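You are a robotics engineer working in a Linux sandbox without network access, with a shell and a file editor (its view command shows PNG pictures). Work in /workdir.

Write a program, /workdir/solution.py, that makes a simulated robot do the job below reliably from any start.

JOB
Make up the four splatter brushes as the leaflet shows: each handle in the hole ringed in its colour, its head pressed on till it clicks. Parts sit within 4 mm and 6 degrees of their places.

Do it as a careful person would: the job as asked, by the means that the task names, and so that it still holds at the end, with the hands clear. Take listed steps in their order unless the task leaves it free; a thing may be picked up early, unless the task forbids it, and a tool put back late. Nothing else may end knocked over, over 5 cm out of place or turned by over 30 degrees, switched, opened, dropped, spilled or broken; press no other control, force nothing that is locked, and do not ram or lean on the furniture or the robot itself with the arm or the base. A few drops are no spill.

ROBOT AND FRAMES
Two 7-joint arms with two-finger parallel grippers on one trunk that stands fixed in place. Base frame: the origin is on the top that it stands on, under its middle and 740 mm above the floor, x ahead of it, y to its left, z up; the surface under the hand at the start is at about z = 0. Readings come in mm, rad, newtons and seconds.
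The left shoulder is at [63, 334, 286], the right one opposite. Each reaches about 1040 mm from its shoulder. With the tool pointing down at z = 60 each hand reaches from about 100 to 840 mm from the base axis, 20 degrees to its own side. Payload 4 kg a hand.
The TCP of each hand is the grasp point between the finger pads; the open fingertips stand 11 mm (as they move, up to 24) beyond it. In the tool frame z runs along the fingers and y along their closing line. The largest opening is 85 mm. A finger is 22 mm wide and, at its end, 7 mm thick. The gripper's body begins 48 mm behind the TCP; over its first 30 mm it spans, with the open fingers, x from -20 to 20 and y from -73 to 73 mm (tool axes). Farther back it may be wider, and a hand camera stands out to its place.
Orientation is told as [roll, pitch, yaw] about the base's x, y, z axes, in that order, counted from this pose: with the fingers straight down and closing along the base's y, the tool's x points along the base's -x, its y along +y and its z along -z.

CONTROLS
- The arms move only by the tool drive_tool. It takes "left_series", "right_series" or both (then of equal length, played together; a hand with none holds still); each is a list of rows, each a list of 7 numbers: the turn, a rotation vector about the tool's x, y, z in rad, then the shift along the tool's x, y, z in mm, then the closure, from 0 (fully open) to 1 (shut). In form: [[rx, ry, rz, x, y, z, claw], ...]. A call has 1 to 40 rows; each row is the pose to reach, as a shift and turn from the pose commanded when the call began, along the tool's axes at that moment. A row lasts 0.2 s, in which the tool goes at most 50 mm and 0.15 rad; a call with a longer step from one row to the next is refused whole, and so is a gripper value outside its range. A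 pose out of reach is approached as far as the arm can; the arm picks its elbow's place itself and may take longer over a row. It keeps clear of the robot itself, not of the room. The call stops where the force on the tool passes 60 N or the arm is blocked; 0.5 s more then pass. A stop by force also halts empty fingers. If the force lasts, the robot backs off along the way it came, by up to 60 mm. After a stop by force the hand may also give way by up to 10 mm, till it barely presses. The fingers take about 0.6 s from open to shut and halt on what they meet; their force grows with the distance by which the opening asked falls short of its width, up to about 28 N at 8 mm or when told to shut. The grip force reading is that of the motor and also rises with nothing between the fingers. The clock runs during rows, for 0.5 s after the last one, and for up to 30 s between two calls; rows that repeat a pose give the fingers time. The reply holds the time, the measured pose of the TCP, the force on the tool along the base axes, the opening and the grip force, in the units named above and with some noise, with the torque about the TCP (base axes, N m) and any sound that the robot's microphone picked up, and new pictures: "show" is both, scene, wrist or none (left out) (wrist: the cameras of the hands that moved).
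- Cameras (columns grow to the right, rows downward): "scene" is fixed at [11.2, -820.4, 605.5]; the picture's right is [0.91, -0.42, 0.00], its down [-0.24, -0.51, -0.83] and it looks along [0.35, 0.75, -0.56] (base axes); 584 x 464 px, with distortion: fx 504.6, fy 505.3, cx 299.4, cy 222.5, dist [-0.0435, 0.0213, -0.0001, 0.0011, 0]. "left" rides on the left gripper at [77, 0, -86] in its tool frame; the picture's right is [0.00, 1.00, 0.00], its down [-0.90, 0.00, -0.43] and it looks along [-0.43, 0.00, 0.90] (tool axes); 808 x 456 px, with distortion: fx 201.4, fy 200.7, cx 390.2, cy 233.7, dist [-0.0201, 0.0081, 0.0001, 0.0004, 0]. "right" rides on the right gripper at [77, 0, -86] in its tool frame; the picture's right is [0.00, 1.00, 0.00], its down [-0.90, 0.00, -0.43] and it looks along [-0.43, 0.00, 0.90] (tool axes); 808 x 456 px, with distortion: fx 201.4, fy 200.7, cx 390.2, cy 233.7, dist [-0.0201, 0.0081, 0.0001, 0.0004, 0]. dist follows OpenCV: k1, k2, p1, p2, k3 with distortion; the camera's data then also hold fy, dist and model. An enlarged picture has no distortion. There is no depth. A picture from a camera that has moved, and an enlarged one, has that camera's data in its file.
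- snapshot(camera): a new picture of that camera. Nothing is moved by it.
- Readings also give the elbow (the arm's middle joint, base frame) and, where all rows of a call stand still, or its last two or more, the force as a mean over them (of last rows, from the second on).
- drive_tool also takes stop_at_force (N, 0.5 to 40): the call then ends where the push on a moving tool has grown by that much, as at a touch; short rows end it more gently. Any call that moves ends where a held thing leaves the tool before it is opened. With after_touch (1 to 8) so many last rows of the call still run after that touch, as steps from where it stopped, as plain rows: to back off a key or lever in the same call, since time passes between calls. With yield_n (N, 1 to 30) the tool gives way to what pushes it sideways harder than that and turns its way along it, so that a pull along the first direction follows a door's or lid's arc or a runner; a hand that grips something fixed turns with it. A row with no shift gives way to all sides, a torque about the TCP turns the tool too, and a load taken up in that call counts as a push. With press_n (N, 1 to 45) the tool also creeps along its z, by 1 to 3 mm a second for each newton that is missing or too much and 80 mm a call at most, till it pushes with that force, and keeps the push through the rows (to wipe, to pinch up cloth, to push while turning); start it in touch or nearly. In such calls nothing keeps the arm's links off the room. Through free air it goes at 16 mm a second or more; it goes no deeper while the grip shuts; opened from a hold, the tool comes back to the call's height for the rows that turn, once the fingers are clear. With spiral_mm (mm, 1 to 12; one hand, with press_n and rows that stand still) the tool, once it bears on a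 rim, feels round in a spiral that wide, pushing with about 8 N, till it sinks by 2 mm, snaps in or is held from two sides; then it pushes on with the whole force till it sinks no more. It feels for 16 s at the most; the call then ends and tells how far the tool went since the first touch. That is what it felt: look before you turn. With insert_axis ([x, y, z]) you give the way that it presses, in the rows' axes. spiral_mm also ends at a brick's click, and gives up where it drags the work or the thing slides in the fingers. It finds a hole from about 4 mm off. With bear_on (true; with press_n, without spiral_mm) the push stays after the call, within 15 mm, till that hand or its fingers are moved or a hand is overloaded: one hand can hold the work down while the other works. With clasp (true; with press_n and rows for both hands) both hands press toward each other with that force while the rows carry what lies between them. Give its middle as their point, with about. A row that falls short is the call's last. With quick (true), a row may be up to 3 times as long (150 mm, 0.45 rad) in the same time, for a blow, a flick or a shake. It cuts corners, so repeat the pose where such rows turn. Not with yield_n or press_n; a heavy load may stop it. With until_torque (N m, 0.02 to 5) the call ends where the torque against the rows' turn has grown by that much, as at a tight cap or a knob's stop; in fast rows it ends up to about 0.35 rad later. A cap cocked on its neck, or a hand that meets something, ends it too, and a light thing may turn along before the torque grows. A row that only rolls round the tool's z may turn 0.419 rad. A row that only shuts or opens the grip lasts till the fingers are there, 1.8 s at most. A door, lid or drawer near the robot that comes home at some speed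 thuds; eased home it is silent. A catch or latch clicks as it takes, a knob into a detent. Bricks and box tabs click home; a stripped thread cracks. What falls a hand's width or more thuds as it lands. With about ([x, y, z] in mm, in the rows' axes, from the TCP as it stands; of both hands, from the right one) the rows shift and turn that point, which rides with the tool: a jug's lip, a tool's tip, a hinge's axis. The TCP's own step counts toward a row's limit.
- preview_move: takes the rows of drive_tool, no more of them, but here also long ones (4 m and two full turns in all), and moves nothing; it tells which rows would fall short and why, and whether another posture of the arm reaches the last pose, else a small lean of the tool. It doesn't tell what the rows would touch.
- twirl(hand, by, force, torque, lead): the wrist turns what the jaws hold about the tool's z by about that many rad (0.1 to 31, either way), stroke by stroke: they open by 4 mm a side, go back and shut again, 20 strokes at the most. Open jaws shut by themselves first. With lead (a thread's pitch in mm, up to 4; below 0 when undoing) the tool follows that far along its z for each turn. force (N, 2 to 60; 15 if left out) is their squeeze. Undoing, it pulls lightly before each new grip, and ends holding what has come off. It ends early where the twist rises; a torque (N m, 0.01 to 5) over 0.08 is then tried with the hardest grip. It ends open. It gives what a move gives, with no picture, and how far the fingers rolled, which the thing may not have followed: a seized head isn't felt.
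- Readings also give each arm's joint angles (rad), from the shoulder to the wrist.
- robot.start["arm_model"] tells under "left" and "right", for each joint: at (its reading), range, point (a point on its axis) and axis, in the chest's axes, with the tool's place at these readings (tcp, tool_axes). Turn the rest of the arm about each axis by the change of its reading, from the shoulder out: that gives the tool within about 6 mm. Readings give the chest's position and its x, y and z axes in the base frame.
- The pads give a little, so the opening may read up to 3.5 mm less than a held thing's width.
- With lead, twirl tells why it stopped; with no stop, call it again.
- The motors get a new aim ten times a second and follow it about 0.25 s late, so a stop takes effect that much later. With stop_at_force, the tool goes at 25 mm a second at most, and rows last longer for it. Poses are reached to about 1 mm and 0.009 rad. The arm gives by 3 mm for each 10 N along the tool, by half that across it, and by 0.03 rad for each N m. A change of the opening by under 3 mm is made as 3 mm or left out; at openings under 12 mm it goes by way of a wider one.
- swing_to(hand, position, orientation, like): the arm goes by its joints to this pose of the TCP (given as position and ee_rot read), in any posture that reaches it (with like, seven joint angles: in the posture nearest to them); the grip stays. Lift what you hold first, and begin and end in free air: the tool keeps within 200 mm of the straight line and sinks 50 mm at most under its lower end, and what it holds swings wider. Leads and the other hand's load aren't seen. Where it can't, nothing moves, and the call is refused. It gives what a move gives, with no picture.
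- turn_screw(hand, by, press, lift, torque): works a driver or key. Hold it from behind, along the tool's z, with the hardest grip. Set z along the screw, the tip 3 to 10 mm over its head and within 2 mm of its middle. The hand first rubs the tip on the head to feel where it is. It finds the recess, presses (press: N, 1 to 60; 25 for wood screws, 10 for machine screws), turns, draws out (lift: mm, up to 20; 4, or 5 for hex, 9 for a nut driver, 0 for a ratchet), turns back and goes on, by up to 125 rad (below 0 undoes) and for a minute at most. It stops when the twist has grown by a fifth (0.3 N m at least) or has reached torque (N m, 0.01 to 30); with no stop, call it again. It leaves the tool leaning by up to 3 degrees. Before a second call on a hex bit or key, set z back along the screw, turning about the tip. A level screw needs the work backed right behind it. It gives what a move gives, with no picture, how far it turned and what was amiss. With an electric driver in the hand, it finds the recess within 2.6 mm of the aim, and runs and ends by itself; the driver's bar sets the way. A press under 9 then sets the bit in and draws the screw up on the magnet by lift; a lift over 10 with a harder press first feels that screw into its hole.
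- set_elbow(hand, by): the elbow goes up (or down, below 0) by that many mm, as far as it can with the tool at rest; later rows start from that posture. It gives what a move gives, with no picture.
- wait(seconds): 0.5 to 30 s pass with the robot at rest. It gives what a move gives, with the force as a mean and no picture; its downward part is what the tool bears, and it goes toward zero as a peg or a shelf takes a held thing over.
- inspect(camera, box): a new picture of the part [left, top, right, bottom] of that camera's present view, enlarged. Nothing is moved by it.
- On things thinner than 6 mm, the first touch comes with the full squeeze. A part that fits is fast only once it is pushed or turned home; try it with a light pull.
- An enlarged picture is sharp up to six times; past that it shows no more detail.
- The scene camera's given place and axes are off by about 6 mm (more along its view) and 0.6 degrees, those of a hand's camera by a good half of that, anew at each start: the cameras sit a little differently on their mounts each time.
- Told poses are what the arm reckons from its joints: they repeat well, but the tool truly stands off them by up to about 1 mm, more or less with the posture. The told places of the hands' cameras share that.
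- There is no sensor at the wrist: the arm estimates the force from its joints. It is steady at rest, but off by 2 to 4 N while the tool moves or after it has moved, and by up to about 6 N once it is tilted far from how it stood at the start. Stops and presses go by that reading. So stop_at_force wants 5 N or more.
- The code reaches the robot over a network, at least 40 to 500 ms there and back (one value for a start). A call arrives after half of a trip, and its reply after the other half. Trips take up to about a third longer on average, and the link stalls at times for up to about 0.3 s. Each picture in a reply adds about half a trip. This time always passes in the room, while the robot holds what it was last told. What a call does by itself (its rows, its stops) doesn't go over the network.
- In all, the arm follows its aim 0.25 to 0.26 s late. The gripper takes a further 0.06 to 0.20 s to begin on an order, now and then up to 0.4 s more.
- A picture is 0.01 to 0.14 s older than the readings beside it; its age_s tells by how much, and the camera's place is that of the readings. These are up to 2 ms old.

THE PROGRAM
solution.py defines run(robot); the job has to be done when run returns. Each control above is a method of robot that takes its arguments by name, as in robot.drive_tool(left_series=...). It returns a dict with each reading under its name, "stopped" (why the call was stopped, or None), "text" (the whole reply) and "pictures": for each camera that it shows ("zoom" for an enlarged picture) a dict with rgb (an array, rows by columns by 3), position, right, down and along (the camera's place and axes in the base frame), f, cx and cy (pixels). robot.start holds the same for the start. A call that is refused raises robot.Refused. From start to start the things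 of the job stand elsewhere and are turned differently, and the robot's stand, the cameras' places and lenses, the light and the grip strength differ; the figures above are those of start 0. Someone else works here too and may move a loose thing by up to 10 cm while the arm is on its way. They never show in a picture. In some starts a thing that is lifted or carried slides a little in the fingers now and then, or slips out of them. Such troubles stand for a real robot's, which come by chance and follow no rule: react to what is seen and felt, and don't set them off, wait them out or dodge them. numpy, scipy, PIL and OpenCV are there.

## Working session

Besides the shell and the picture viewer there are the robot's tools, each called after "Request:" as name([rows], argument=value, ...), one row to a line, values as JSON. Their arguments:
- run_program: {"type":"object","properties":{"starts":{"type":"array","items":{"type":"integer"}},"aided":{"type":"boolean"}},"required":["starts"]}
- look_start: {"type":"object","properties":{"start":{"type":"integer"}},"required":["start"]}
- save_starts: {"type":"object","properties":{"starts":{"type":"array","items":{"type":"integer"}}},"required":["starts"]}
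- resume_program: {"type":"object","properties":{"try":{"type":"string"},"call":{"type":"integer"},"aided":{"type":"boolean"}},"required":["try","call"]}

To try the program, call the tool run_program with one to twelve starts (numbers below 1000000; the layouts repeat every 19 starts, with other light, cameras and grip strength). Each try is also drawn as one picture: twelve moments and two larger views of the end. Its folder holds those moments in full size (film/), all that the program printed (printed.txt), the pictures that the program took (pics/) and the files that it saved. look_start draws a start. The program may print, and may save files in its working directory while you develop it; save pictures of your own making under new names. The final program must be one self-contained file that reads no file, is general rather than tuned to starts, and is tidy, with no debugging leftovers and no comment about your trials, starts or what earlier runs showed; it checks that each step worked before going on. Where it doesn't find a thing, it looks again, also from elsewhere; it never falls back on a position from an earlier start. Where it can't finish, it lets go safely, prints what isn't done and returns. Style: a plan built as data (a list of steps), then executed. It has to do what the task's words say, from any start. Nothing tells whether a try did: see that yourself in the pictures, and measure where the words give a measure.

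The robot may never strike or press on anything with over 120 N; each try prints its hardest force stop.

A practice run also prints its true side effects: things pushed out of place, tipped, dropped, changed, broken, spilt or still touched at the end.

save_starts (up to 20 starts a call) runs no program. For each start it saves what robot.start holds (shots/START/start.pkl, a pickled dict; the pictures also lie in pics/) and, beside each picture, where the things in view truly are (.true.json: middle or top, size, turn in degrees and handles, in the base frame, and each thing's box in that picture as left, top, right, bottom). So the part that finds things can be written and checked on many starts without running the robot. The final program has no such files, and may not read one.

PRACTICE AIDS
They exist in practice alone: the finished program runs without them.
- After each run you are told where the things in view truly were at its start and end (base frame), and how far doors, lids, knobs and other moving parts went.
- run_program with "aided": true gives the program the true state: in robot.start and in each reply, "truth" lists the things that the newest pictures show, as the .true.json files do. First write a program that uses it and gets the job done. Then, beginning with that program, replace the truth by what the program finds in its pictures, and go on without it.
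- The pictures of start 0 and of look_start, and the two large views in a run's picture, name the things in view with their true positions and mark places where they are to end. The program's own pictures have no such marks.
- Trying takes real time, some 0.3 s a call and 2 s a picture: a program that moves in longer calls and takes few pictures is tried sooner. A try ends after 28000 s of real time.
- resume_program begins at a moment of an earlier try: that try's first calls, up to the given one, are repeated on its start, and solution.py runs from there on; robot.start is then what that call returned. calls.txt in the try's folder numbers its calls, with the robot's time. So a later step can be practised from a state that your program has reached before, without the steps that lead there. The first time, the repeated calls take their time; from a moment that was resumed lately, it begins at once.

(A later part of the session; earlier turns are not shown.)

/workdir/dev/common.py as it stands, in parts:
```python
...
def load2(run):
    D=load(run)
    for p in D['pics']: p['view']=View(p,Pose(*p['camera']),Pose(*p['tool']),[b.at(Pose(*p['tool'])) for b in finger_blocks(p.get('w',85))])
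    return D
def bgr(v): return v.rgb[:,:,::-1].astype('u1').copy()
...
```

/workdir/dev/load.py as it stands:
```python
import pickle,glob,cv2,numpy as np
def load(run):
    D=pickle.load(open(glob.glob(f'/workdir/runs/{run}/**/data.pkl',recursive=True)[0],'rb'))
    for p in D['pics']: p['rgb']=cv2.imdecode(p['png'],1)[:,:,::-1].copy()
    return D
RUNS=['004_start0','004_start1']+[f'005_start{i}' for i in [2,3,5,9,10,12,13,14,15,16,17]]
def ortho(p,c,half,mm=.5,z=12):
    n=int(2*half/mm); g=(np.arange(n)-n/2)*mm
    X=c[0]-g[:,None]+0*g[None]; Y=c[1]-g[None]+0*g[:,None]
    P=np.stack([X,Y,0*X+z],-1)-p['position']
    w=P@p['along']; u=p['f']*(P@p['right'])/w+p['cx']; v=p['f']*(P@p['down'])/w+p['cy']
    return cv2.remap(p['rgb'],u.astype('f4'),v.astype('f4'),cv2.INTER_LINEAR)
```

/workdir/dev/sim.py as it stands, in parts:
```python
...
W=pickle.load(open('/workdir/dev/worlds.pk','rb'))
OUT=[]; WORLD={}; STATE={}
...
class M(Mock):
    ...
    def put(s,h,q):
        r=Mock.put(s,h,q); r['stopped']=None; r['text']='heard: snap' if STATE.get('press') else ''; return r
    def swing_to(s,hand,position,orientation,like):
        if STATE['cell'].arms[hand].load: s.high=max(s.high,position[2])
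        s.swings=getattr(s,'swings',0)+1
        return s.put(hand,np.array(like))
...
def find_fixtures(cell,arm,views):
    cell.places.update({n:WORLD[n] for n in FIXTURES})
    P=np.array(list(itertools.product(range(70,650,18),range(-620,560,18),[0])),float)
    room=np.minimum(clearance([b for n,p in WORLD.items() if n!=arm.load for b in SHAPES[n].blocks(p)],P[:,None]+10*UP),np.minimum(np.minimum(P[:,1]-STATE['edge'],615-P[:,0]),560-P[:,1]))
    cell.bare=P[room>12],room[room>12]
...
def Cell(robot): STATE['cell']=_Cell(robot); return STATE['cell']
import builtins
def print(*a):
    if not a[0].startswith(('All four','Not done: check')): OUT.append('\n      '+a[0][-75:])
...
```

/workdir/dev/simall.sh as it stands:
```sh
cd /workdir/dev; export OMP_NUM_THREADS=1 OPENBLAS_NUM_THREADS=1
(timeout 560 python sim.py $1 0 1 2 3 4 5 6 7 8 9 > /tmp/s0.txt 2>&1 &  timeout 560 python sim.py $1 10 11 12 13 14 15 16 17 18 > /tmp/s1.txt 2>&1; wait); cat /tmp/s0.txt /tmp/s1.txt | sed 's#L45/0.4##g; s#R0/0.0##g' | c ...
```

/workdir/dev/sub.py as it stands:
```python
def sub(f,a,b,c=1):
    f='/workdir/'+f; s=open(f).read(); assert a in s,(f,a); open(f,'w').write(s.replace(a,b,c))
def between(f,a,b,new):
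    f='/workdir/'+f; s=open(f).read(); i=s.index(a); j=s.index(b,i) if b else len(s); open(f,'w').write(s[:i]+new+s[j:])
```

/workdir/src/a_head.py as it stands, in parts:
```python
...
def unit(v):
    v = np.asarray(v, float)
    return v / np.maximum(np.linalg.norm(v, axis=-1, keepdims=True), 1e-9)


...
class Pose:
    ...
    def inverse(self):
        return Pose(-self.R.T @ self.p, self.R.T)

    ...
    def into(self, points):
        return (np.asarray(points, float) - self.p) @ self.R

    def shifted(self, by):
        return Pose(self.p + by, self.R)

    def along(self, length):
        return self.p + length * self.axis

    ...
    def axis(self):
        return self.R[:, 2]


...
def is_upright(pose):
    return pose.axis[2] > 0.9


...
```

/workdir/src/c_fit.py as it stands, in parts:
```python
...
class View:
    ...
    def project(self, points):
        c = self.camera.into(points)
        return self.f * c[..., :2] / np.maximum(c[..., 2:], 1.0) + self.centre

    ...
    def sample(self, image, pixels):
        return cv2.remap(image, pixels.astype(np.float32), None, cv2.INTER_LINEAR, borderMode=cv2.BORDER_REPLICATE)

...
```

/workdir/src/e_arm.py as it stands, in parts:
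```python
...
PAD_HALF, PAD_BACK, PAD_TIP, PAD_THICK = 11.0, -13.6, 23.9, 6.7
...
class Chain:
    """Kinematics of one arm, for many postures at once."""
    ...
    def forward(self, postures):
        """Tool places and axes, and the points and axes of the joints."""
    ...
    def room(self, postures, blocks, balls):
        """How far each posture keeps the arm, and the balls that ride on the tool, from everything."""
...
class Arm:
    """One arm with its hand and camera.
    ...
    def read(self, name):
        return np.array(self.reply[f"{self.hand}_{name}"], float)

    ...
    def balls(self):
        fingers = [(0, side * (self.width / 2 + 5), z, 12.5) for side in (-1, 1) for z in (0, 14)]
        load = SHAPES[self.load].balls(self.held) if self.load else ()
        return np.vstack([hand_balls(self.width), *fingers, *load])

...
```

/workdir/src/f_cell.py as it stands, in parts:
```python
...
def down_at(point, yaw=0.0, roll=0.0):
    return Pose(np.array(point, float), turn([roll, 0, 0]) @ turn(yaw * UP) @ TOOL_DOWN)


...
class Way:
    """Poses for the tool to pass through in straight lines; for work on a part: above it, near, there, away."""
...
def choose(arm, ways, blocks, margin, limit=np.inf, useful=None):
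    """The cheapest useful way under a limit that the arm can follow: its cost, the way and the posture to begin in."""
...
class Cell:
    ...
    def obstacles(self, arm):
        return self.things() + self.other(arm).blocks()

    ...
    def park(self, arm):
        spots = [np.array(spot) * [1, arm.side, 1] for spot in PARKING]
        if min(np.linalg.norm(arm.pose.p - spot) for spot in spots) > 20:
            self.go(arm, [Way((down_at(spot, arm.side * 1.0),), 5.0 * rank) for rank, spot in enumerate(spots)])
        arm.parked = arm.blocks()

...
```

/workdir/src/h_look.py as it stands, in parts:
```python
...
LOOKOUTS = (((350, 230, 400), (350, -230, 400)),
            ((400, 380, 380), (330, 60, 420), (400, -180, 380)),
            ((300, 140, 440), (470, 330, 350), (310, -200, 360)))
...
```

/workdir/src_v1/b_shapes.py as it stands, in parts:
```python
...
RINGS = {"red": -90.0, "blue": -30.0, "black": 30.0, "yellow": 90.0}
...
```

```bash
cd /workdir/dev; cat > takes.py <<'E'
"""Every take of some runs: hold geometry and whether it slipped."""
from common import *
import re
for d in sorted(sum([glob.glob('/workdir/runs/%s'%a) for a in sys.argv[1:]],[])):
    D=pickle.load(open(d+'/data.pkl','rb')); log=open(d+'/log.txt').read(); N=D['notes']
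    slips=[(int(a),b) for a,b in re.findall(r'STOPPED (\d+) (\w+).*left the tool',log)]
    takes=[i for i,n in enumerate(N) if n['tag']=='shut']; print(d.split('/')[-1])
    for k,i in enumerate(takes):
        n=N[i]; pre=N[i-1]; 
        if n['name'] in RINGS and not os.environ.get('ALL') if 'os' in globals() else n['name'] in RINGS: continue
        P=Pose(*n['pose']); T=Pose(*D['pics'][pre['pic']]['tool']); T=T.shifted(45*T.axis); tip=P.into(T.along(PAD_TIP)); sl=np.radians(pre['values'][3])
        if is_upright(P) and pre['values'][3]<10 and not any(n['n']<s[0]<(N[takes[k+1]]['n'] if k+1<len(takes) else 1e9) for s in slips): continue
        out=unit(-(T.axis-(T.axis@P.axis)*P.axis)); depth=PAD_HALF*abs(np.cos(sl))-(T.along(PAD_TIP)-P.p)@out
        end=N[takes[k+1]]['n'] if k+1<len(takes) else 1e9
        s=[(a-n['n'],b) for a,b in slips if n['n']<a<end]
        print("  %4d %-7s %s slant %3.0f cam %+d front %5.1f depth %4.1f roll %3.0f z %4.1f w %.1f"%(n['n'],n['name'],'LR'[pre['values'][1]<0],pre['values'][3],np.sign(T.R[:,0]@P.axis),tip[2]-PAD_HALF*np.sin(sl),depth,np.degrees(np.arcsin(T.R[2,1])),P.along(12)[2],n['values'][0]),s or '')
E
python takes.py '034_*' '030_start[03]'
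```

```text
030_start0
   217 flat    R slant  28 cam +1 front   7.4 depth  9.3 roll   0 z  9.6 w 17.1 
   242 flat    R slant  28 cam -1 front  26.9 depth 10.1 roll   1 z 11.5 w 4.9 
   279 stencil L slant  28 cam +1 front   6.2 depth 10.0 roll  -0 z 17.0 w 17.1 
   315 stencil L slant  32 cam +1 front   0.2 depth  9.4 roll   0 z 12.4 w 18.0 
   357 fan     R slant  28 cam +1 front   5.4 depth 15.5 roll   0 z 18.9 w 17.1 
   380 fan     R slant  28 cam +1 front   5.9 depth 10.1 roll   0 z  9.2 w 17.1 
   408 fan     R slant  28 cam +1 front  26.7 depth 10.0 roll  -0 z 11.5 w 4.1 
   455 round   R slant  28 cam +1 front   6.7 depth  9.4 roll  -0 z  9.3 w 17.1 
   483 round   R slant  28 cam +1 front  26.5 depth  9.7 roll  -0 z 11.8 w 10.4 
030_start3
   213 flat    R slant  23 cam +1 front   7.8 depth  8.7 roll -10 z  9.1 w 16.7 [(2, 'swing_to')]
   266 flat    R slant  28 cam +1 front   6.1 depth 10.4 roll  -0 z 17.7 w 17.3 [(1, 'drive_tool')]
   320 flat    R slant  28 cam +1 front   6.3 depth 10.8 roll   0 z 17.7 w 17.3 
   345 flat    R slant  28 cam -1 front  26.4 depth  9.6 roll  -0 z 11.9 w 5.1 [(2, 'swing_to')]
   378 flat    R slant  28 cam +1 front  26.0 depth 10.9 roll  -0 z 11.8 w 4.8 
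   418 stencil L slant  28 cam +1 front   8.5 depth 11.1 roll   0 z 17.5 w 18.4 
   449 stencil R slant  32 cam +1 front   1.1 depth  9.8 roll  -0 z 12.1 w 18.4 
   488 fan     R slant  28 cam +1 front   6.7 depth 11.3 roll  -0 z 18.0 w 16.7 
   514 fan     R slant  28 cam +1 front  26.5 depth 10.8 roll  -1 z 11.8 w 4.1 [(2, 'swing_to')]
   569 fan     R slant  28 cam +1 front   6.8 depth  9.5 roll   0 z  9.2 w 17.3 
   593 fan     R slant  28 cam +1 front  26.8 depth  9.4 roll   1 z 11.9 w 4.1 
   628 round   R slant  28 cam +1 front   6.4 depth 11.2 roll   0 z  9.2 w 17.3 
   653 round   R slant  28 cam +1 front  26.7 depth  9.3 roll  -0 z 12.2 w 9.9 
034_start1
   260 flat    R slant  60 cam +1 front   2.4 depth  7.3 roll  -0 z 14.9 w 17.7 
   287 flat    R slant   0 cam -1 front  31.9 depth 11.9 roll  -0 z 11.5 w 4.7 [(2, 'swing_to')]
   328 flat    R slant  60 cam +1 front   2.5 depth  5.0 roll  -0 z  9.2 w 17.2 [(1, 'drive_tool')]
   361 flat    R slant  90 cam +1 front   0.3 depth  4.8 roll  -0 z  8.9 w 17.2 
   385 flat    R slant  60 cam +1 front   2.4 depth  6.4 roll   0 z  8.8 w 16.9 
   445 stencil R slant 110 cam +1 front  -8.3 depth  4.9 roll  -0 z 17.1 w 17.7 [(2, 'swing_to')]
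   474 stencil R slant  90 cam +1 front   8.2 depth  5.6 roll  -0 z 16.3 w 17.2 
   498 stencil R slant  65 cam +1 front   2.8 depth  6.7 roll  -0 z  8.4 w 16.9 [(4, 'swing_to')]
   540 stencil R slant  70 cam +1 front  15.5 depth  6.1 roll  -0 z 11.6 w 16.9 
   563 stencil R slant  60 cam +1 front   3.2 depth  6.9 roll   0 z  8.9 w 16.9 
   626 fan     R slant 125 cam +1 front   0.7 depth  5.0 roll   0 z 18.4 w 17.2 
   657 fan     L slant  60 cam +1 front   1.5 depth  6.3 roll  -0 z  9.6 w 17.2 
   727 round   R slant  60 cam +1 front   2.0 depth  5.7 roll  -0 z  9.6 w 16.4 
034_start10
   227 flat    R slant  60 cam +1 front   5.2 depth  5.0 roll  -0 z 18.2 w 17.3 
   290 stencil R slant  60 cam +1 front   3.2 depth  3.8 roll  10 z 10.2 w 16.7 
   353 fan     R slant 125 cam +1 front   1.2 depth  4.5 roll -10 z 19.1 w 17.3 
   381 fan     L slant  65 cam +1 front   2.6 depth  6.1 roll  -0 z  9.4 w 17.3 
   449 round   R slant  60 cam +1 front   3.3 depth  7.0 roll   0 z  9.9 w 17.3 [(1, 'drive_tool')]
   480 round   R slant  60 cam +1 front   2.6 depth  5.3 roll  -0 z 10.0 w 16.5 
034_start12
   231 flat    R slant  90 cam +1 front   0.4 depth  4.9 roll  -0 z 17.9 w 17.2 
   254 flat    R slant  90 cam +1 front   0.2 depth  5.8 roll   0 z  8.8 w 17.2 
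   277 flat    R slant  90 cam +1 front   0.2 depth  4.5 roll   0 z  9.7 w 17.2 
   300 flat    R slant  90 cam +1 front   0.4 depth  5.4 roll   0 z  9.7 w 17.6 
   323 flat    R slant  65 cam +1 front   2.9 depth  3.6 roll  10 z  9.9 w 17.2 
   383 stencil R slant  90 cam +1 front   1.1 depth  5.4 roll   0 z 16.3 w 18.3 
   407 stencil R slant  65 cam +1 front   2.3 depth  4.1 roll  10 z  9.4 w 16.8 
   466 fan     R slant 110 cam +1 front   0.3 depth  4.8 roll  -0 z 17.0 w 17.2 
   493 fan     L slant  60 cam +1 front   2.5 depth  5.9 roll  -0 z  8.9 w 16.8 
   560 round   R slant 125 cam +1 front   0.3 depth  4.5 roll  -0 z 16.9 w 17.2 
   583 round   R slant  90 cam +1 front   0.0 depth  5.0 roll   0 z  9.1 w 17.6 
   606 round   R slant  90 cam +1 front   0.8 depth  5.2 roll   0 z  8.8 w 17.6 
   629 round   R slant  60 cam +1 front   2.3 depth  3.9 roll -10 z  9.4 w 16.8 
034_start2
   246 flat    R slant  60 cam +1 front   2.4 depth  5.7 roll  -0 z 18.6 w 17.2 [(3, 'swing_to')]
   295 flat    R slant  65 cam +1 front   2.1 depth  5.6 roll   0 z  9.6 w 17.2 [(1, 'drive_tool')]
   324 flat    R slant  65 cam +1 front   3.1 depth  5.7 roll   0 z  9.3 w 17.2 
   382 stencil R slant  65 cam +1 front   3.3 depth  3.4 roll  20 z 17.5 w 16.8 
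   449 fan     L slant  60 cam +1 front   2.3 depth  5.7 roll  -0 z 17.9 w 17.2 
   515 round   R slant  60 cam +1 front   4.7 depth  4.3 roll   0 z 14.4 w 16.5 
034_start7
   230 flat    R slant 110 cam +1 front  -7.5 depth  3.7 roll -10 z  9.3 w 13.7 [(1, 'drive_tool')]
   269 flat    R slant 110 cam +1 front  -8.0 depth  2.5 roll -10 z  8.9 w 13.7 [(1, 'drive_tool')]
   311 flat    R slant 110 cam +1 front   0.3 depth  3.9 roll -10 z  9.3 w 16.7 
   339 flat    L slant  60 cam +1 front   3.6 depth  5.4 roll  -0 z  9.2 w 17.1 
   402 stencil R slant  60 cam +1 front   3.0 depth  6.5 roll   0 z 17.4 w 16.7 
   467 fan     R slant 110 cam +1 front   0.4 depth  4.3 roll  -0 z 17.9 w 17.1 
   491 fan     R slant  90 cam +1 front   0.3 depth  5.1 roll   0 z  9.2 w 17.1 
   517 fan     R slant  65 cam +1 front   2.5 depth  5.3 roll   0 z  9.1 w 17.1 
   579 round   R slant  60 cam +1 front   1.9 depth  6.2 roll   0 z  9.3 w 17.1 
034_start9
```

```bash
cd /workdir/runs; sed -n '/pregrasp black/,$p' 034_start9/log.txt | sed "s/swing_to it found no way there; nothing moved//; s/array//g; s/'orientation.*'like'//; s/{'hand': //; s/, dtype=[^)]*)//" | cut -c1-200 | head -50; grep -c . 034_start9/calls.txt; grep -h "swing [0-9]" 034_*/log.txt | wc -l
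```

```text
[114 p33 332s] pregrasp black [ 0.41  1.    0.65 45.    0.33  0.05 -0.01] at [386.2 268.   25.2] tilt 90.0 yaw -12.5 err [ 0.2 -0.   0.2] true tilt 90 yaw 167.0
[116 p33 337s] shut black [13.9  2.3  1.3  0.1] at [386.2 268.   25.2] tilt 90.0 yaw -12.5 err [-0.8 -0.   0.2] true tilt 90 yaw 167.0
   swing 120 left [215.25 430.3  637.76] [-2.21 -1.24 -0.61  1.55  0.14  1.37 -1.38] dq 0.85
REFUSED  ('left', 'position': ([127.23, 374.89, 639.29]), : ([-2.1 , -1.02, -0.7 ,  1.45,  0.47,  1.74, -1.59])} from [-1.77 -0.61 -1.41  1.54  0.93  1.89 -2.22] [215.3, 430.2, 638.2]
REFUSED  ('left', 'position': ([155.01, 242.42, 670.55]), : ([-2.43, -1.43,  0.01,  1.37,  0.  ,  1.59, -0.96])} from [-1.96 -0.9  -0.86  1.45  0.62  1.85 -1.78] [127.2, 374.7, 639.6]
   swing 123 left [117.64 324.25 646.03] [-2.2  -1.17 -0.42  1.41  0.31  1.72 -1.37] dq 0.44
REFUSED  ('left', 'position': ([155.01, 242.42, 670.55]), : ([-2.43, -1.43,  0.01,  1.37,  0.  ,  1.59, -0.96])} from [-1.88 -0.95 -0.82  1.4   0.65  1.94 -1.81] [118.3, 324.0, 646.1]
   swing 124 left [117.02 298.86 643.48] [-2.15 -1.19 -0.41  1.38  0.33  1.77 -1.38] dq 0.44
REFUSED  ('left', 'position': ([155.01, 242.42, 670.55]), : ([-2.43, -1.43,  0.01,  1.37,  0.  ,  1.59, -0.96])} from [-1.84 -0.98 -0.82  1.38  0.65  1.99 -1.82] [116.5, 298.9, 643.0]
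   swing 125 left [119.59 287.57 640.19] [-2.14 -1.21 -0.4   1.37  0.33  1.79 -1.39] dq 0.40
REFUSED  ('left', 'position': ([155.01, 242.42, 670.55]), : ([-2.43, -1.43,  0.01,  1.37,  0.  ,  1.59, -0.96])} from [-1.85 -1.02 -0.79  1.36  0.62  1.98 -1.79] [120.2, 287.5, 640.1]
   swing 126 left [123.88 281.91 640.28] [-2.14 -1.23 -0.39  1.37  0.31  1.79 -1.37] dq 0.42
   swing 127 left [155.01 242.42 670.55] [-2.43 -1.43  0.01  1.37  0.    1.59 -0.96] dq 0.99
   swing 130 left [ 43.93 -97.08 579.35] [-2.63 -1.25  0.88  1.17  0.26  1.51 -0.86] dq 1.20
[136 p34 386s] gauge black [ 0.07  0.13  6.36  0.07  8.44 -1.13] at [228.5 -31.4 120.4] tilt 1.1 yaw 116.1 err [ -4.5  -2.4 -12.6] true tilt 62 yaw 14.0
Trouble while trying to stand the black handle in its hole: the black handle is not where it was in the fingers
Trouble while trying to stand the black handle in its hole: no free way for the arm
Trouble while trying to stand the black handle in its hole: no free way for the arm
Trouble while trying to stand the black handle in its hole: no free way for the arm
Trouble while trying to stand the black handle in its hole: no free way for the arm
Trouble while trying to stand the black handle in its hole: no free way for the arm
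Trouble while trying to stand the black handle in its hole: no free way for the arm
Not done: stand the black handle in its hole
Not done: stand the yellow handle in its hole
Not done: press the flat head onto the red handle
Not done: press the stencil head onto the blue handle
Not done: press the fan head onto the black handle
Not done: press the round head onto the yellow handle
Not done: check the flat brush once more
Not done: check the stencil brush once more
Not done: check the fan brush once more
END 154 calls 37 pics 449.7 s; cpu 48
154
9
```

View /workdir/runs/034_start9/film.png

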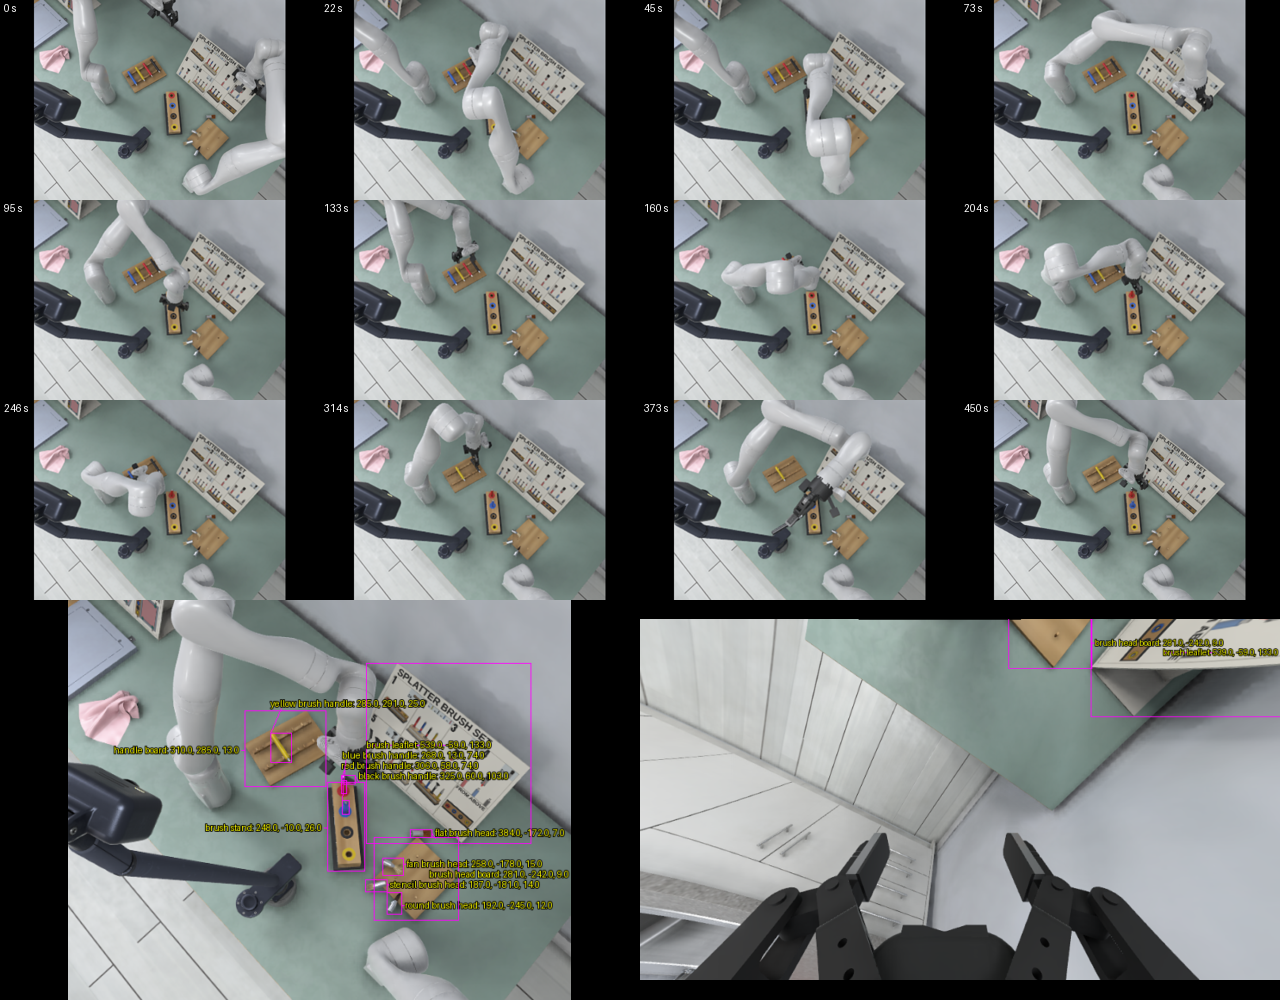

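```bash
cd /workdir/dev; python - <<'E'
exec(open('/workdir/dev/sub.py').read())
sub('dev/sim.py',"        s.swings=getattr","        LOGQ.append((s.i,hand,bool(STATE['cell'].arms[hand].load),*position,*like))\n        s.swings=getattr")
sub('dev/sim.py',"OUT=[];","LOGQ=[]; ROUTES=[]; OUT=[];")
sub('dev/sim.py',"m=M(i);","m=M(i); m.i=i;")
open('/workdir/dev/sim.py','a').write("""
  pickle.dump((LOGQ,ROUTES),open('/tmp/logq%s.pk'%sys.argv[2],'wb'))
""")
sub('dev/sim.py',"import builtins","""_route=Arm.route
def route(s,goal,*a):
    r=_route(s,goal,*a); ROUTES.append((s.robot.i,s.hand,s.load,s.posture,r)); return r
Arm.route=route
import builtins""")
E
cat > q.py <<'E'
exec(open("/workdir/dev/mock.py").read())
L=[];R=[]
for k in (0,10): a,b=pickle.load(open(f'/tmp/logq{k}.pk','rb')); L+=a; R+=b
c={h:Chain(pickle.load(open('/workdir/shots/0/start.pkl','rb')),h) for h in('left','right')}
for h in c:
    A=np.array([l[3:] for l in L if l[1]==h]); print(h,c[h].low,c[h].high); print(np.percentile(A,[0,1,5,50,95,99,100],axis=0))
print(len(R),sum(len(r[4])>1 for r in R))
for i,h,load,q,r in R:
    Q=np.array([q]+r); path=np.vstack([np.linspace(a,b,15) for a,b in zip(Q,Q[1:])]); p,Rm,_,_=c[h].forward(path); d=np.abs(np.diff(Q,axis=0))[:,:6].max(1).sum()
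    if p[:,2].max()>520 or p[:,0].min()<100 or Rm[:,2,2].max()>0.3 or load and d>3: print(i,h,load,len(r),'d %.1f zmax %.0f xmin %.0f up %.1f'%(d,p[:,2].max(),p[:,0].min(),Rm[:,2,2].max()),np.round(q,1),np.round(r[-1],1))
E
bash simall.sh 0 > /dev/null; python q.py
```

```text
left [-3.05 -2.2  -3.05  0.03 -3.05  0.13 -3.05] [3.05 2.2  3.05 2.53 3.05 2.04 3.05]
[[  61.65 -363.8    67.56   -2.6    -0.97   -2.85    0.46   -1.94    0.5    -2.8 ]
 [ 153.23 -230.     96.52   -2.46   -0.82   -2.6     0.72   -1.2     0.58   -2.62]
 [ 210.38 -168.78  106.22   -2.11   -0.67   -2.49    1.13   -0.78    0.69   -2.49]
 [ 350.    108.88  182.2     0.56    0.46   -0.12    1.75    0.1     1.09    0.  ]
 [ 487.17  513.43  431.83    1.46    0.81    1.24    2.24    0.84    1.73    2.58]
 [ 550.47  640.    496.34    1.82    0.95    1.64    2.29    1.22    1.81    2.63]
 [ 663.88  640.    606.76    2.65    1.1     2.02    2.38    1.99    1.89    2.9 ]]
right [-3.05 -2.2  -3.05  0.03 -3.05  0.13 -3.05] [3.05 2.2  3.05 2.53 3.05 2.04 3.05]
[[ 145.94 -640.     59.31   -2.63   -1.07   -2.63    0.72   -1.77    0.46   -2.9 ]
 [ 182.32 -640.     74.68   -2.49   -0.74   -2.58    0.75   -1.12    0.58   -2.62]
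 [ 222.93 -512.     93.5    -2.02   -0.62   -2.16    1.3    -0.75    0.68   -2.39]
 [ 379.25 -230.    143.76    0.07    0.52   -0.29    1.78    0.04    1.04    0.  ]
 [ 513.32   93.07  420.      1.31    0.88    1.12    2.25    0.73    1.61    2.51]
 [ 537.91  230.    477.44    1.61    1.      1.46    2.28    1.09    1.79    2.64]
 [ 630.32  436.92  558.1     1.93    1.31    1.81    2.35    2.05    1.89    2.84]]
2468 501
0 left None 1 d 1.5 zmax 540 xmin 260 up -0.9 [ 0.7  0.5 -0.   0.9  0.   1.7  2.4] [ 1.1 -0.5  1.5  1.4  0.5  1.8  2.6]
0 left None 2 d 1.5 zmax 564 xmin 260 up -0.7 [ 1.1 -0.5  1.5  1.4  0.5  1.8  2.6] [ 1.3  1.  -0.   1.   0.5  0.8  2.1]
1 right blue 4 d 3.2 zmax 325 xmin 155 up -0.6 [ 1.5  0.9  0.4  1.5 -1.6  0.5  1. ] [ 1.3  0.9 -0.7  1.5  1.   1.8  0.4]
1 right None 2 d 2.3 zmax 541 xmin 171 up -0.6 [ 1.4  1.  -0.7  1.4  1.   1.8  0.3] [ 1.1 -0.5  1.4  1.4  0.5  1.8  2.6]
6 left None 1 d 1.6 zmax 522 xmin 260 up -0.6 [ 1.1 -0.5  1.5  1.4  0.5  1.8  2.6] [ 1.2  0.8 -0.2  1.5  0.8  0.7  1.6]
9 left yellow 2 d 1.4 zmax 198 xmin 88 up -0.6 [ 1.5  0.8  0.6  2.2  0.3  0.8 -2.5] [ 1.1  0.9 -0.   1.1 -0.2  1.8 -0.4]
11 left None 1 d 1.6 zmax 525 xmin 260 up -0.9 [ 0.5  0.4 -0.1  1.1  0.1  1.6  2.5] [ 1.1 -0.5  1.5  1.4  0.5  1.8  2.6]
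11 left None 2 d 2.0 zmax 210 xmin 59 up -0.4 [ 0.1  0.8 -0.6  2.4 -1.9  0.6  0.1] [ 1.1  0.5 -0.1  1.6  0.1  1.   2.1]
12 right None 1 d 1.8 zmax 566 xmin 205 up -0.2 [ 1.1 -0.5  1.5  1.4  0.5  1.8  2.6] [ 1.3  0.7 -0.3  1.9  2.   0.6 -2.3]
13 left None 1 d 1.4 zmax 614 xmin 260 up -0.9 [ 0.7  0.9  0.1  0.2 -0.   1.9  2.5] [ 1.1 -0.5  1.5  1.4  0.5  1.8  2.6]
```

```bash
cd /workdir; sed -n 116,154p runs/034_start9/calls.txt | awk '{printf "%s:%s:%s ", $1,$2,$4}'; echo; grep -h "swing [0-9]" runs/034_*/log.txt | cut -c1-120; cat > solution.py <<'E'
def run(robot):
    print({k: robot.start[k] for k in robot.start if k.startswith("left_")})
E
```

```text
116:336.7:drive_tool 117:340.0:drive_tool 118:344.9:swing_to 119:346.9:swing_to 120:350.1:swing_to 121:352.3:swing_to 122:354.0:swing_to 123:355.7:swing_to 124:357.3:swing_to 125:358.9:swing_to 126:360.4:swing_to 127:362.0:swing_to 128:364.6:swing_to 129:367.3:swing_to 130:373.0:swing_to 131:376.7:swing_to 132:379.0:swing_to 133:381.3:swing_to 134:383.8:swing_to 135:386.0:drive_tool 136:386.4:inspect 137:391.1:drive_tool 138:394.6:swing_to 139:398.0:swing_to 140:398.4:inspect 141:400.9:swing_to 142:401.2:inspect 143:405.1:drive_tool 144:409.1:drive_tool 145:412.7:drive_tool 146:416.6:drive_tool 147:420.6:drive_tool 148:424.3:drive_tool 149:440.5:drive_tool 150:441.6:drive_tool 151:443.3:drive_tool 152:445.9:drive_tool 153:447.8:drive_tool 154:449.7:drive_tool 
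   swing 289 right [ 391.05 -116.87  181.69] [ 1.18  0.45  0.89  1.88 -0.44  1.03 -2.05] dq 0.37
   swing 447 right [385.72 -10.58 121.43] [ 0.39  0.88 -0.64  1.35  0.35  1.38  2.6 ] dq 0.43
   swing 120 left [215.25 430.3  637.76] [-2.21 -1.24 -0.61  1.55  0.14  1.37 -1.38] dq 0.85
   swing 123 left [117.64 324.25 646.03] [-2.2  -1.17 -0.42  1.41  0.31  1.72 -1.37] dq 0.44
   swing 124 left [117.02 298.86 643.48] [-2.15 -1.19 -0.41  1.38  0.33  1.77 -1.38] dq 0.44
   swing 125 left [119.59 287.57 640.19] [-2.14 -1.21 -0.4   1.37  0.33  1.79 -1.39] dq 0.40
   swing 126 left [123.88 281.91 640.28] [-2.14 -1.23 -0.39  1.37  0.31  1.79 -1.37] dq 0.42
   swing 127 left [155.01 242.42 670.55] [-2.43 -1.43  0.01  1.37  0.    1.59 -0.96] dq 0.99
   swing 130 left [ 43.93 -97.08 579.35] [-2.63 -1.25  0.88  1.17  0.26  1.51 -0.86] dq 1.20
```

Request:
resume_program(try="034_start9", call=144)

```text
start 9: the program ran to its end; ended at 408 s after 0 calls; force stops 0; side effects: handle black is still touched; picture: runs/035_start9/film.png
truly, at the start (base frame, mm): brush stand middle [248.0, -10.0, 26.0], turned -131.0 degrees; red brush handle middle [334.0, 280.0, 25.0], turned 167.0 degrees; blue brush handle middle [232.0, 303.0, 25.0], turned 167.0 degrees; black brush handle middle [384.0, 268.0, 25.0], turned 167.0 degrees; yellow brush handle middle [283.0, 291.0, 25.0], turned 167.0 degrees; flat brush head middle [384.0, -172.0, 7.0], turned 46.0 degrees; stencil brush head middle [187.0, -181.0, 14.0], turned 149.0 degrees; fan brush head middle [258.0, -178.0, 15.0], turned 21.0 degrees; round brush head middle [192.0, -245.0, 12.0], turned 100.0 degrees; brush leaflet middle [539.0, -59.0, 133.0], turned -90.0 degrees; brush head board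 middle [281.0, -242.0, 9.0], turned -92.0 degrees; handle board middle [308.0, 285.0, 13.0], turned -103.0 degrees
truly, at the end (base frame, mm): brush stand middle [248.0, -10.0, 26.0], turned -131.0 degrees; red brush handle middle [308.0, 58.0, 74.0], turned 66.0 degrees; blue brush handle middle [268.0, 13.0, 74.0], turned 90.0 degrees; black brush handle middle [333.0, 60.0, 396.0], turned -11.0 degrees; yellow brush handle middle [285.0, 291.0, 25.0], turned 167.0 degrees; flat brush head middle [384.0, -172.0, 7.0], turned 46.0 degrees; stencil brush head middle [187.0, -181.0, 14.0], turned 149.0 degrees; fan brush head middle [258.0, -178.0, 15.0], turned 21.0 degrees; round brush head middle [192.0, -245.0, 12.0], turned 100.0 degrees; brush leaflet middle [539.0, -59.0, 133.0], turned -90.0 degrees
{'left_position': [330.0, 59.9, 420.0], 'left_ee_rot': [0.004, 0.0, 0.002], 'left_ft_force': [-0.7, 1.9, -0.9], 'left_moment': [-0.28, -0.19, -0.07], 'left_grip_width': 13.7, 'left_gripper_force': 28.7, 'left_joint angles': [-2.836, -0.175, 2.611, 1.33, 0.091, 1.662, 2.32], 'left_elbow': [120.9, 293.0, 701.0]}
```

```bash
cd /workdir/dev; cat > t22.py <<'E'
import sys; sys.argv=['x']; __name__='x'
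exec(open('/workdir/dev/sim.py').read())
i=9; WORLD.update({n:Pose(*p) for n,p in W[i].items()}); m=M(i); m.i=i; STATE['edge']=-600
cell=Cell(m); find_fixtures(cell,cell.working,0); cell.park(cell.arms['right']); arm=cell.arms['left']
arm.reply=m.put('left',np.array([-2.836, -0.175, 2.611, 1.33, 0.091, 1.662, 2.32])); m.r['left_grip_width']=13.7
D=pickle.load(open('/workdir/runs/034_start9/data.pkl','rb')); N=D['notes']; g=[n for n in N if n['tag']=='gauge'][-1]
arm.load='black'; arm.held=Pose(*D['pics'][g['pic']]['tool']).inverse()@Pose(*g['pose']); builtins.print(arm.held,[ (n['tag'],n['name'],n['pose'][0]) for n in N[-3:]])
for spot in sum(map(list,LOOKOUTS),[]):
    c,way,q=choose(arm,[Way((down_at(spot,0,-lean),),20*lean) for lean in (0,.3,.5)],cell.obstacles(arm),6.)
    try: r=len(arm.route(q,cell.obstacles(arm),arm.balls()))
    except Trouble as e: r=e
    builtins.print(spot,q,r,arm.chain.room(np.array([arm.posture,q]),cell.obstacles(arm),arm.balls()))
E
python t22.py
```

```text
Pose(p=array([46.98,  0.07, 68.41]), R=array([[-0.13,  0.71, -0.69],
       [ 0.99,  0.17, -0.  ],
       [ 0.12, -0.68, -0.72]])) [('pregrasp', 'black', array([397.76, 320.05,  25.2 ])), ('shut', 'black', array([397.76, 320.05,  25.2 ])), ('gauge', 'black', array([229.29, -30.79,  67.05]))]
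(350, 230, 400) [-0.98  0.33 -1.73  1.55  0.33  1.64  2.4 ] no free way for the arm [60.82 60.44]
(350, -230, 400) [-2.37 -0.65  2.59  0.76  0.21  1.52  1.98] 1 [60.82 59.35]
(400, 380, 380) [-2.22 -0.31 -1.65  1.52 -0.31  1.59 -2.57] no free way for the arm [60.82 60.43]
(330, 60, 420) [-2.84 -0.17  2.61  1.33  0.09  1.66  2.32] 1 [60.82 60.82]
(400, -180, 380) [-2.55 -0.61  2.57  0.91  0.16  1.44  2.1 ] 1 [60.82 59.55]
(300, 140, 440) [-0.69  0.14 -1.53  1.42  0.14  1.71  2.32] no free way for the arm [60.82 60.76]
(470, 330, 350) [-2.37 -0.48 -1.82  1.42 -0.46  1.59 -2.63] 2 [60.82 59.92]
(310, -200, 360) [-2.22 -0.76  2.6   0.64  0.37  1.8   1.9 ] 1 [60.82 58.82]
```

```bash
cd /workdir/dev; cat > t23.py <<'E'
from common import *
D=load2('034_start2'); N=D['notes']; ims=[]
for i,n in enumerate(N):
    if n['tag']=='shut' and n['name']=='red':
        pre=N[i-1]; v=D['pics'][pre['pic']]['view']; T=v.tool.shifted(45*v.tool.axis); rack=Pose(*[m for m in N[:i] if m['name']=='rack'][-1]['pose'])
        print(n['values'][0],'rack',rack.p,'handle in rack',rack.into(n['pose'][0]),rack.into(Pose(*n['pose']).along(107)),'tip corners',rack.into(T.out([[-11,0,PAD_TIP],[11,0,PAD_TIP]])))
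        im=bgr(v)
        for u in v.project(T.out([[x,y,PAD_TIP] for x in(-11,11) for y in(-14,-7,7,14)])): cv2.circle(im,(int(u[0]),int(u[1])),3,(0,255,0),-1)
        ims.append(im)
cv2.imwrite('/workdir/view/a.png',np.vstack(ims))
E
python t23.py
```

```text
22.8 rack [394.66 378.27  -0.06] handle in rack [ 56.33 -26.66  25.33] [-50.67 -26.95  25.13] tip corners [[-14.53 -26.15  13.72]
 [  2.75 -26.14  27.33]]
13.9 rack [394.22 379.8   -0.16] handle in rack [ 54.61 -27.06  25.23] [-52.39 -27.49  24.49] tip corners [[ -9.85 -27.46  13.92]
 [  7.4  -27.39  27.58]]
```

View /workdir/view/a.png

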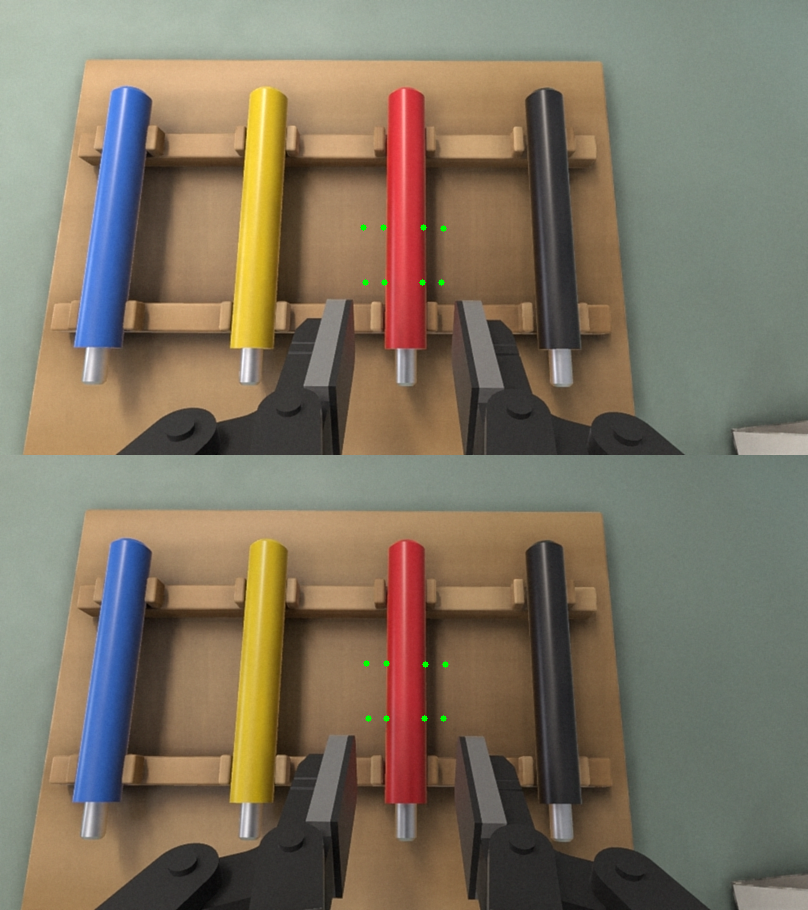

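```bash
cd /workdir/dev; cat > t23.py <<'E'
from common import *
D=load2('034_start2'); N=D['notes']
n=[n for n in N if n['tag']=='examine' and n['name']=='red'][0]; rack=Pose(*[m for m in N if m['name']=='rack' and m['n']<n['n']][-1]['pose'])
V=[D['pics'][k]['view'] for k in (n['pic']-1,n['pic'],n['pic']+1)]
rows=[]
for z in (25,27,29,31):
    g=np.stack(np.meshgrid(np.arange(-48,-18,.15),np.arange(-45,-9,.15),[z],indexing='ij'),-1)[:,:,0]
    im=[v.sample(bgr(v),v.project(rack.out(g))) for v in V]
    for i in im:
        for x in (-39,-26): i[int((x+48)/.15),::3]=(0,255,0)
    G=[cv2.cvtColor(i,6) for i in im]; rows.append(np.hstack(im+[np.dstack(G)])); cv2.putText(rows[-1],str(z),(3,15),0,.6,(0,255,255),2)
cv2.imwrite('/workdir/view/a.png',np.vstack(rows))
E
python t23.py
```

```text
(no output)
```

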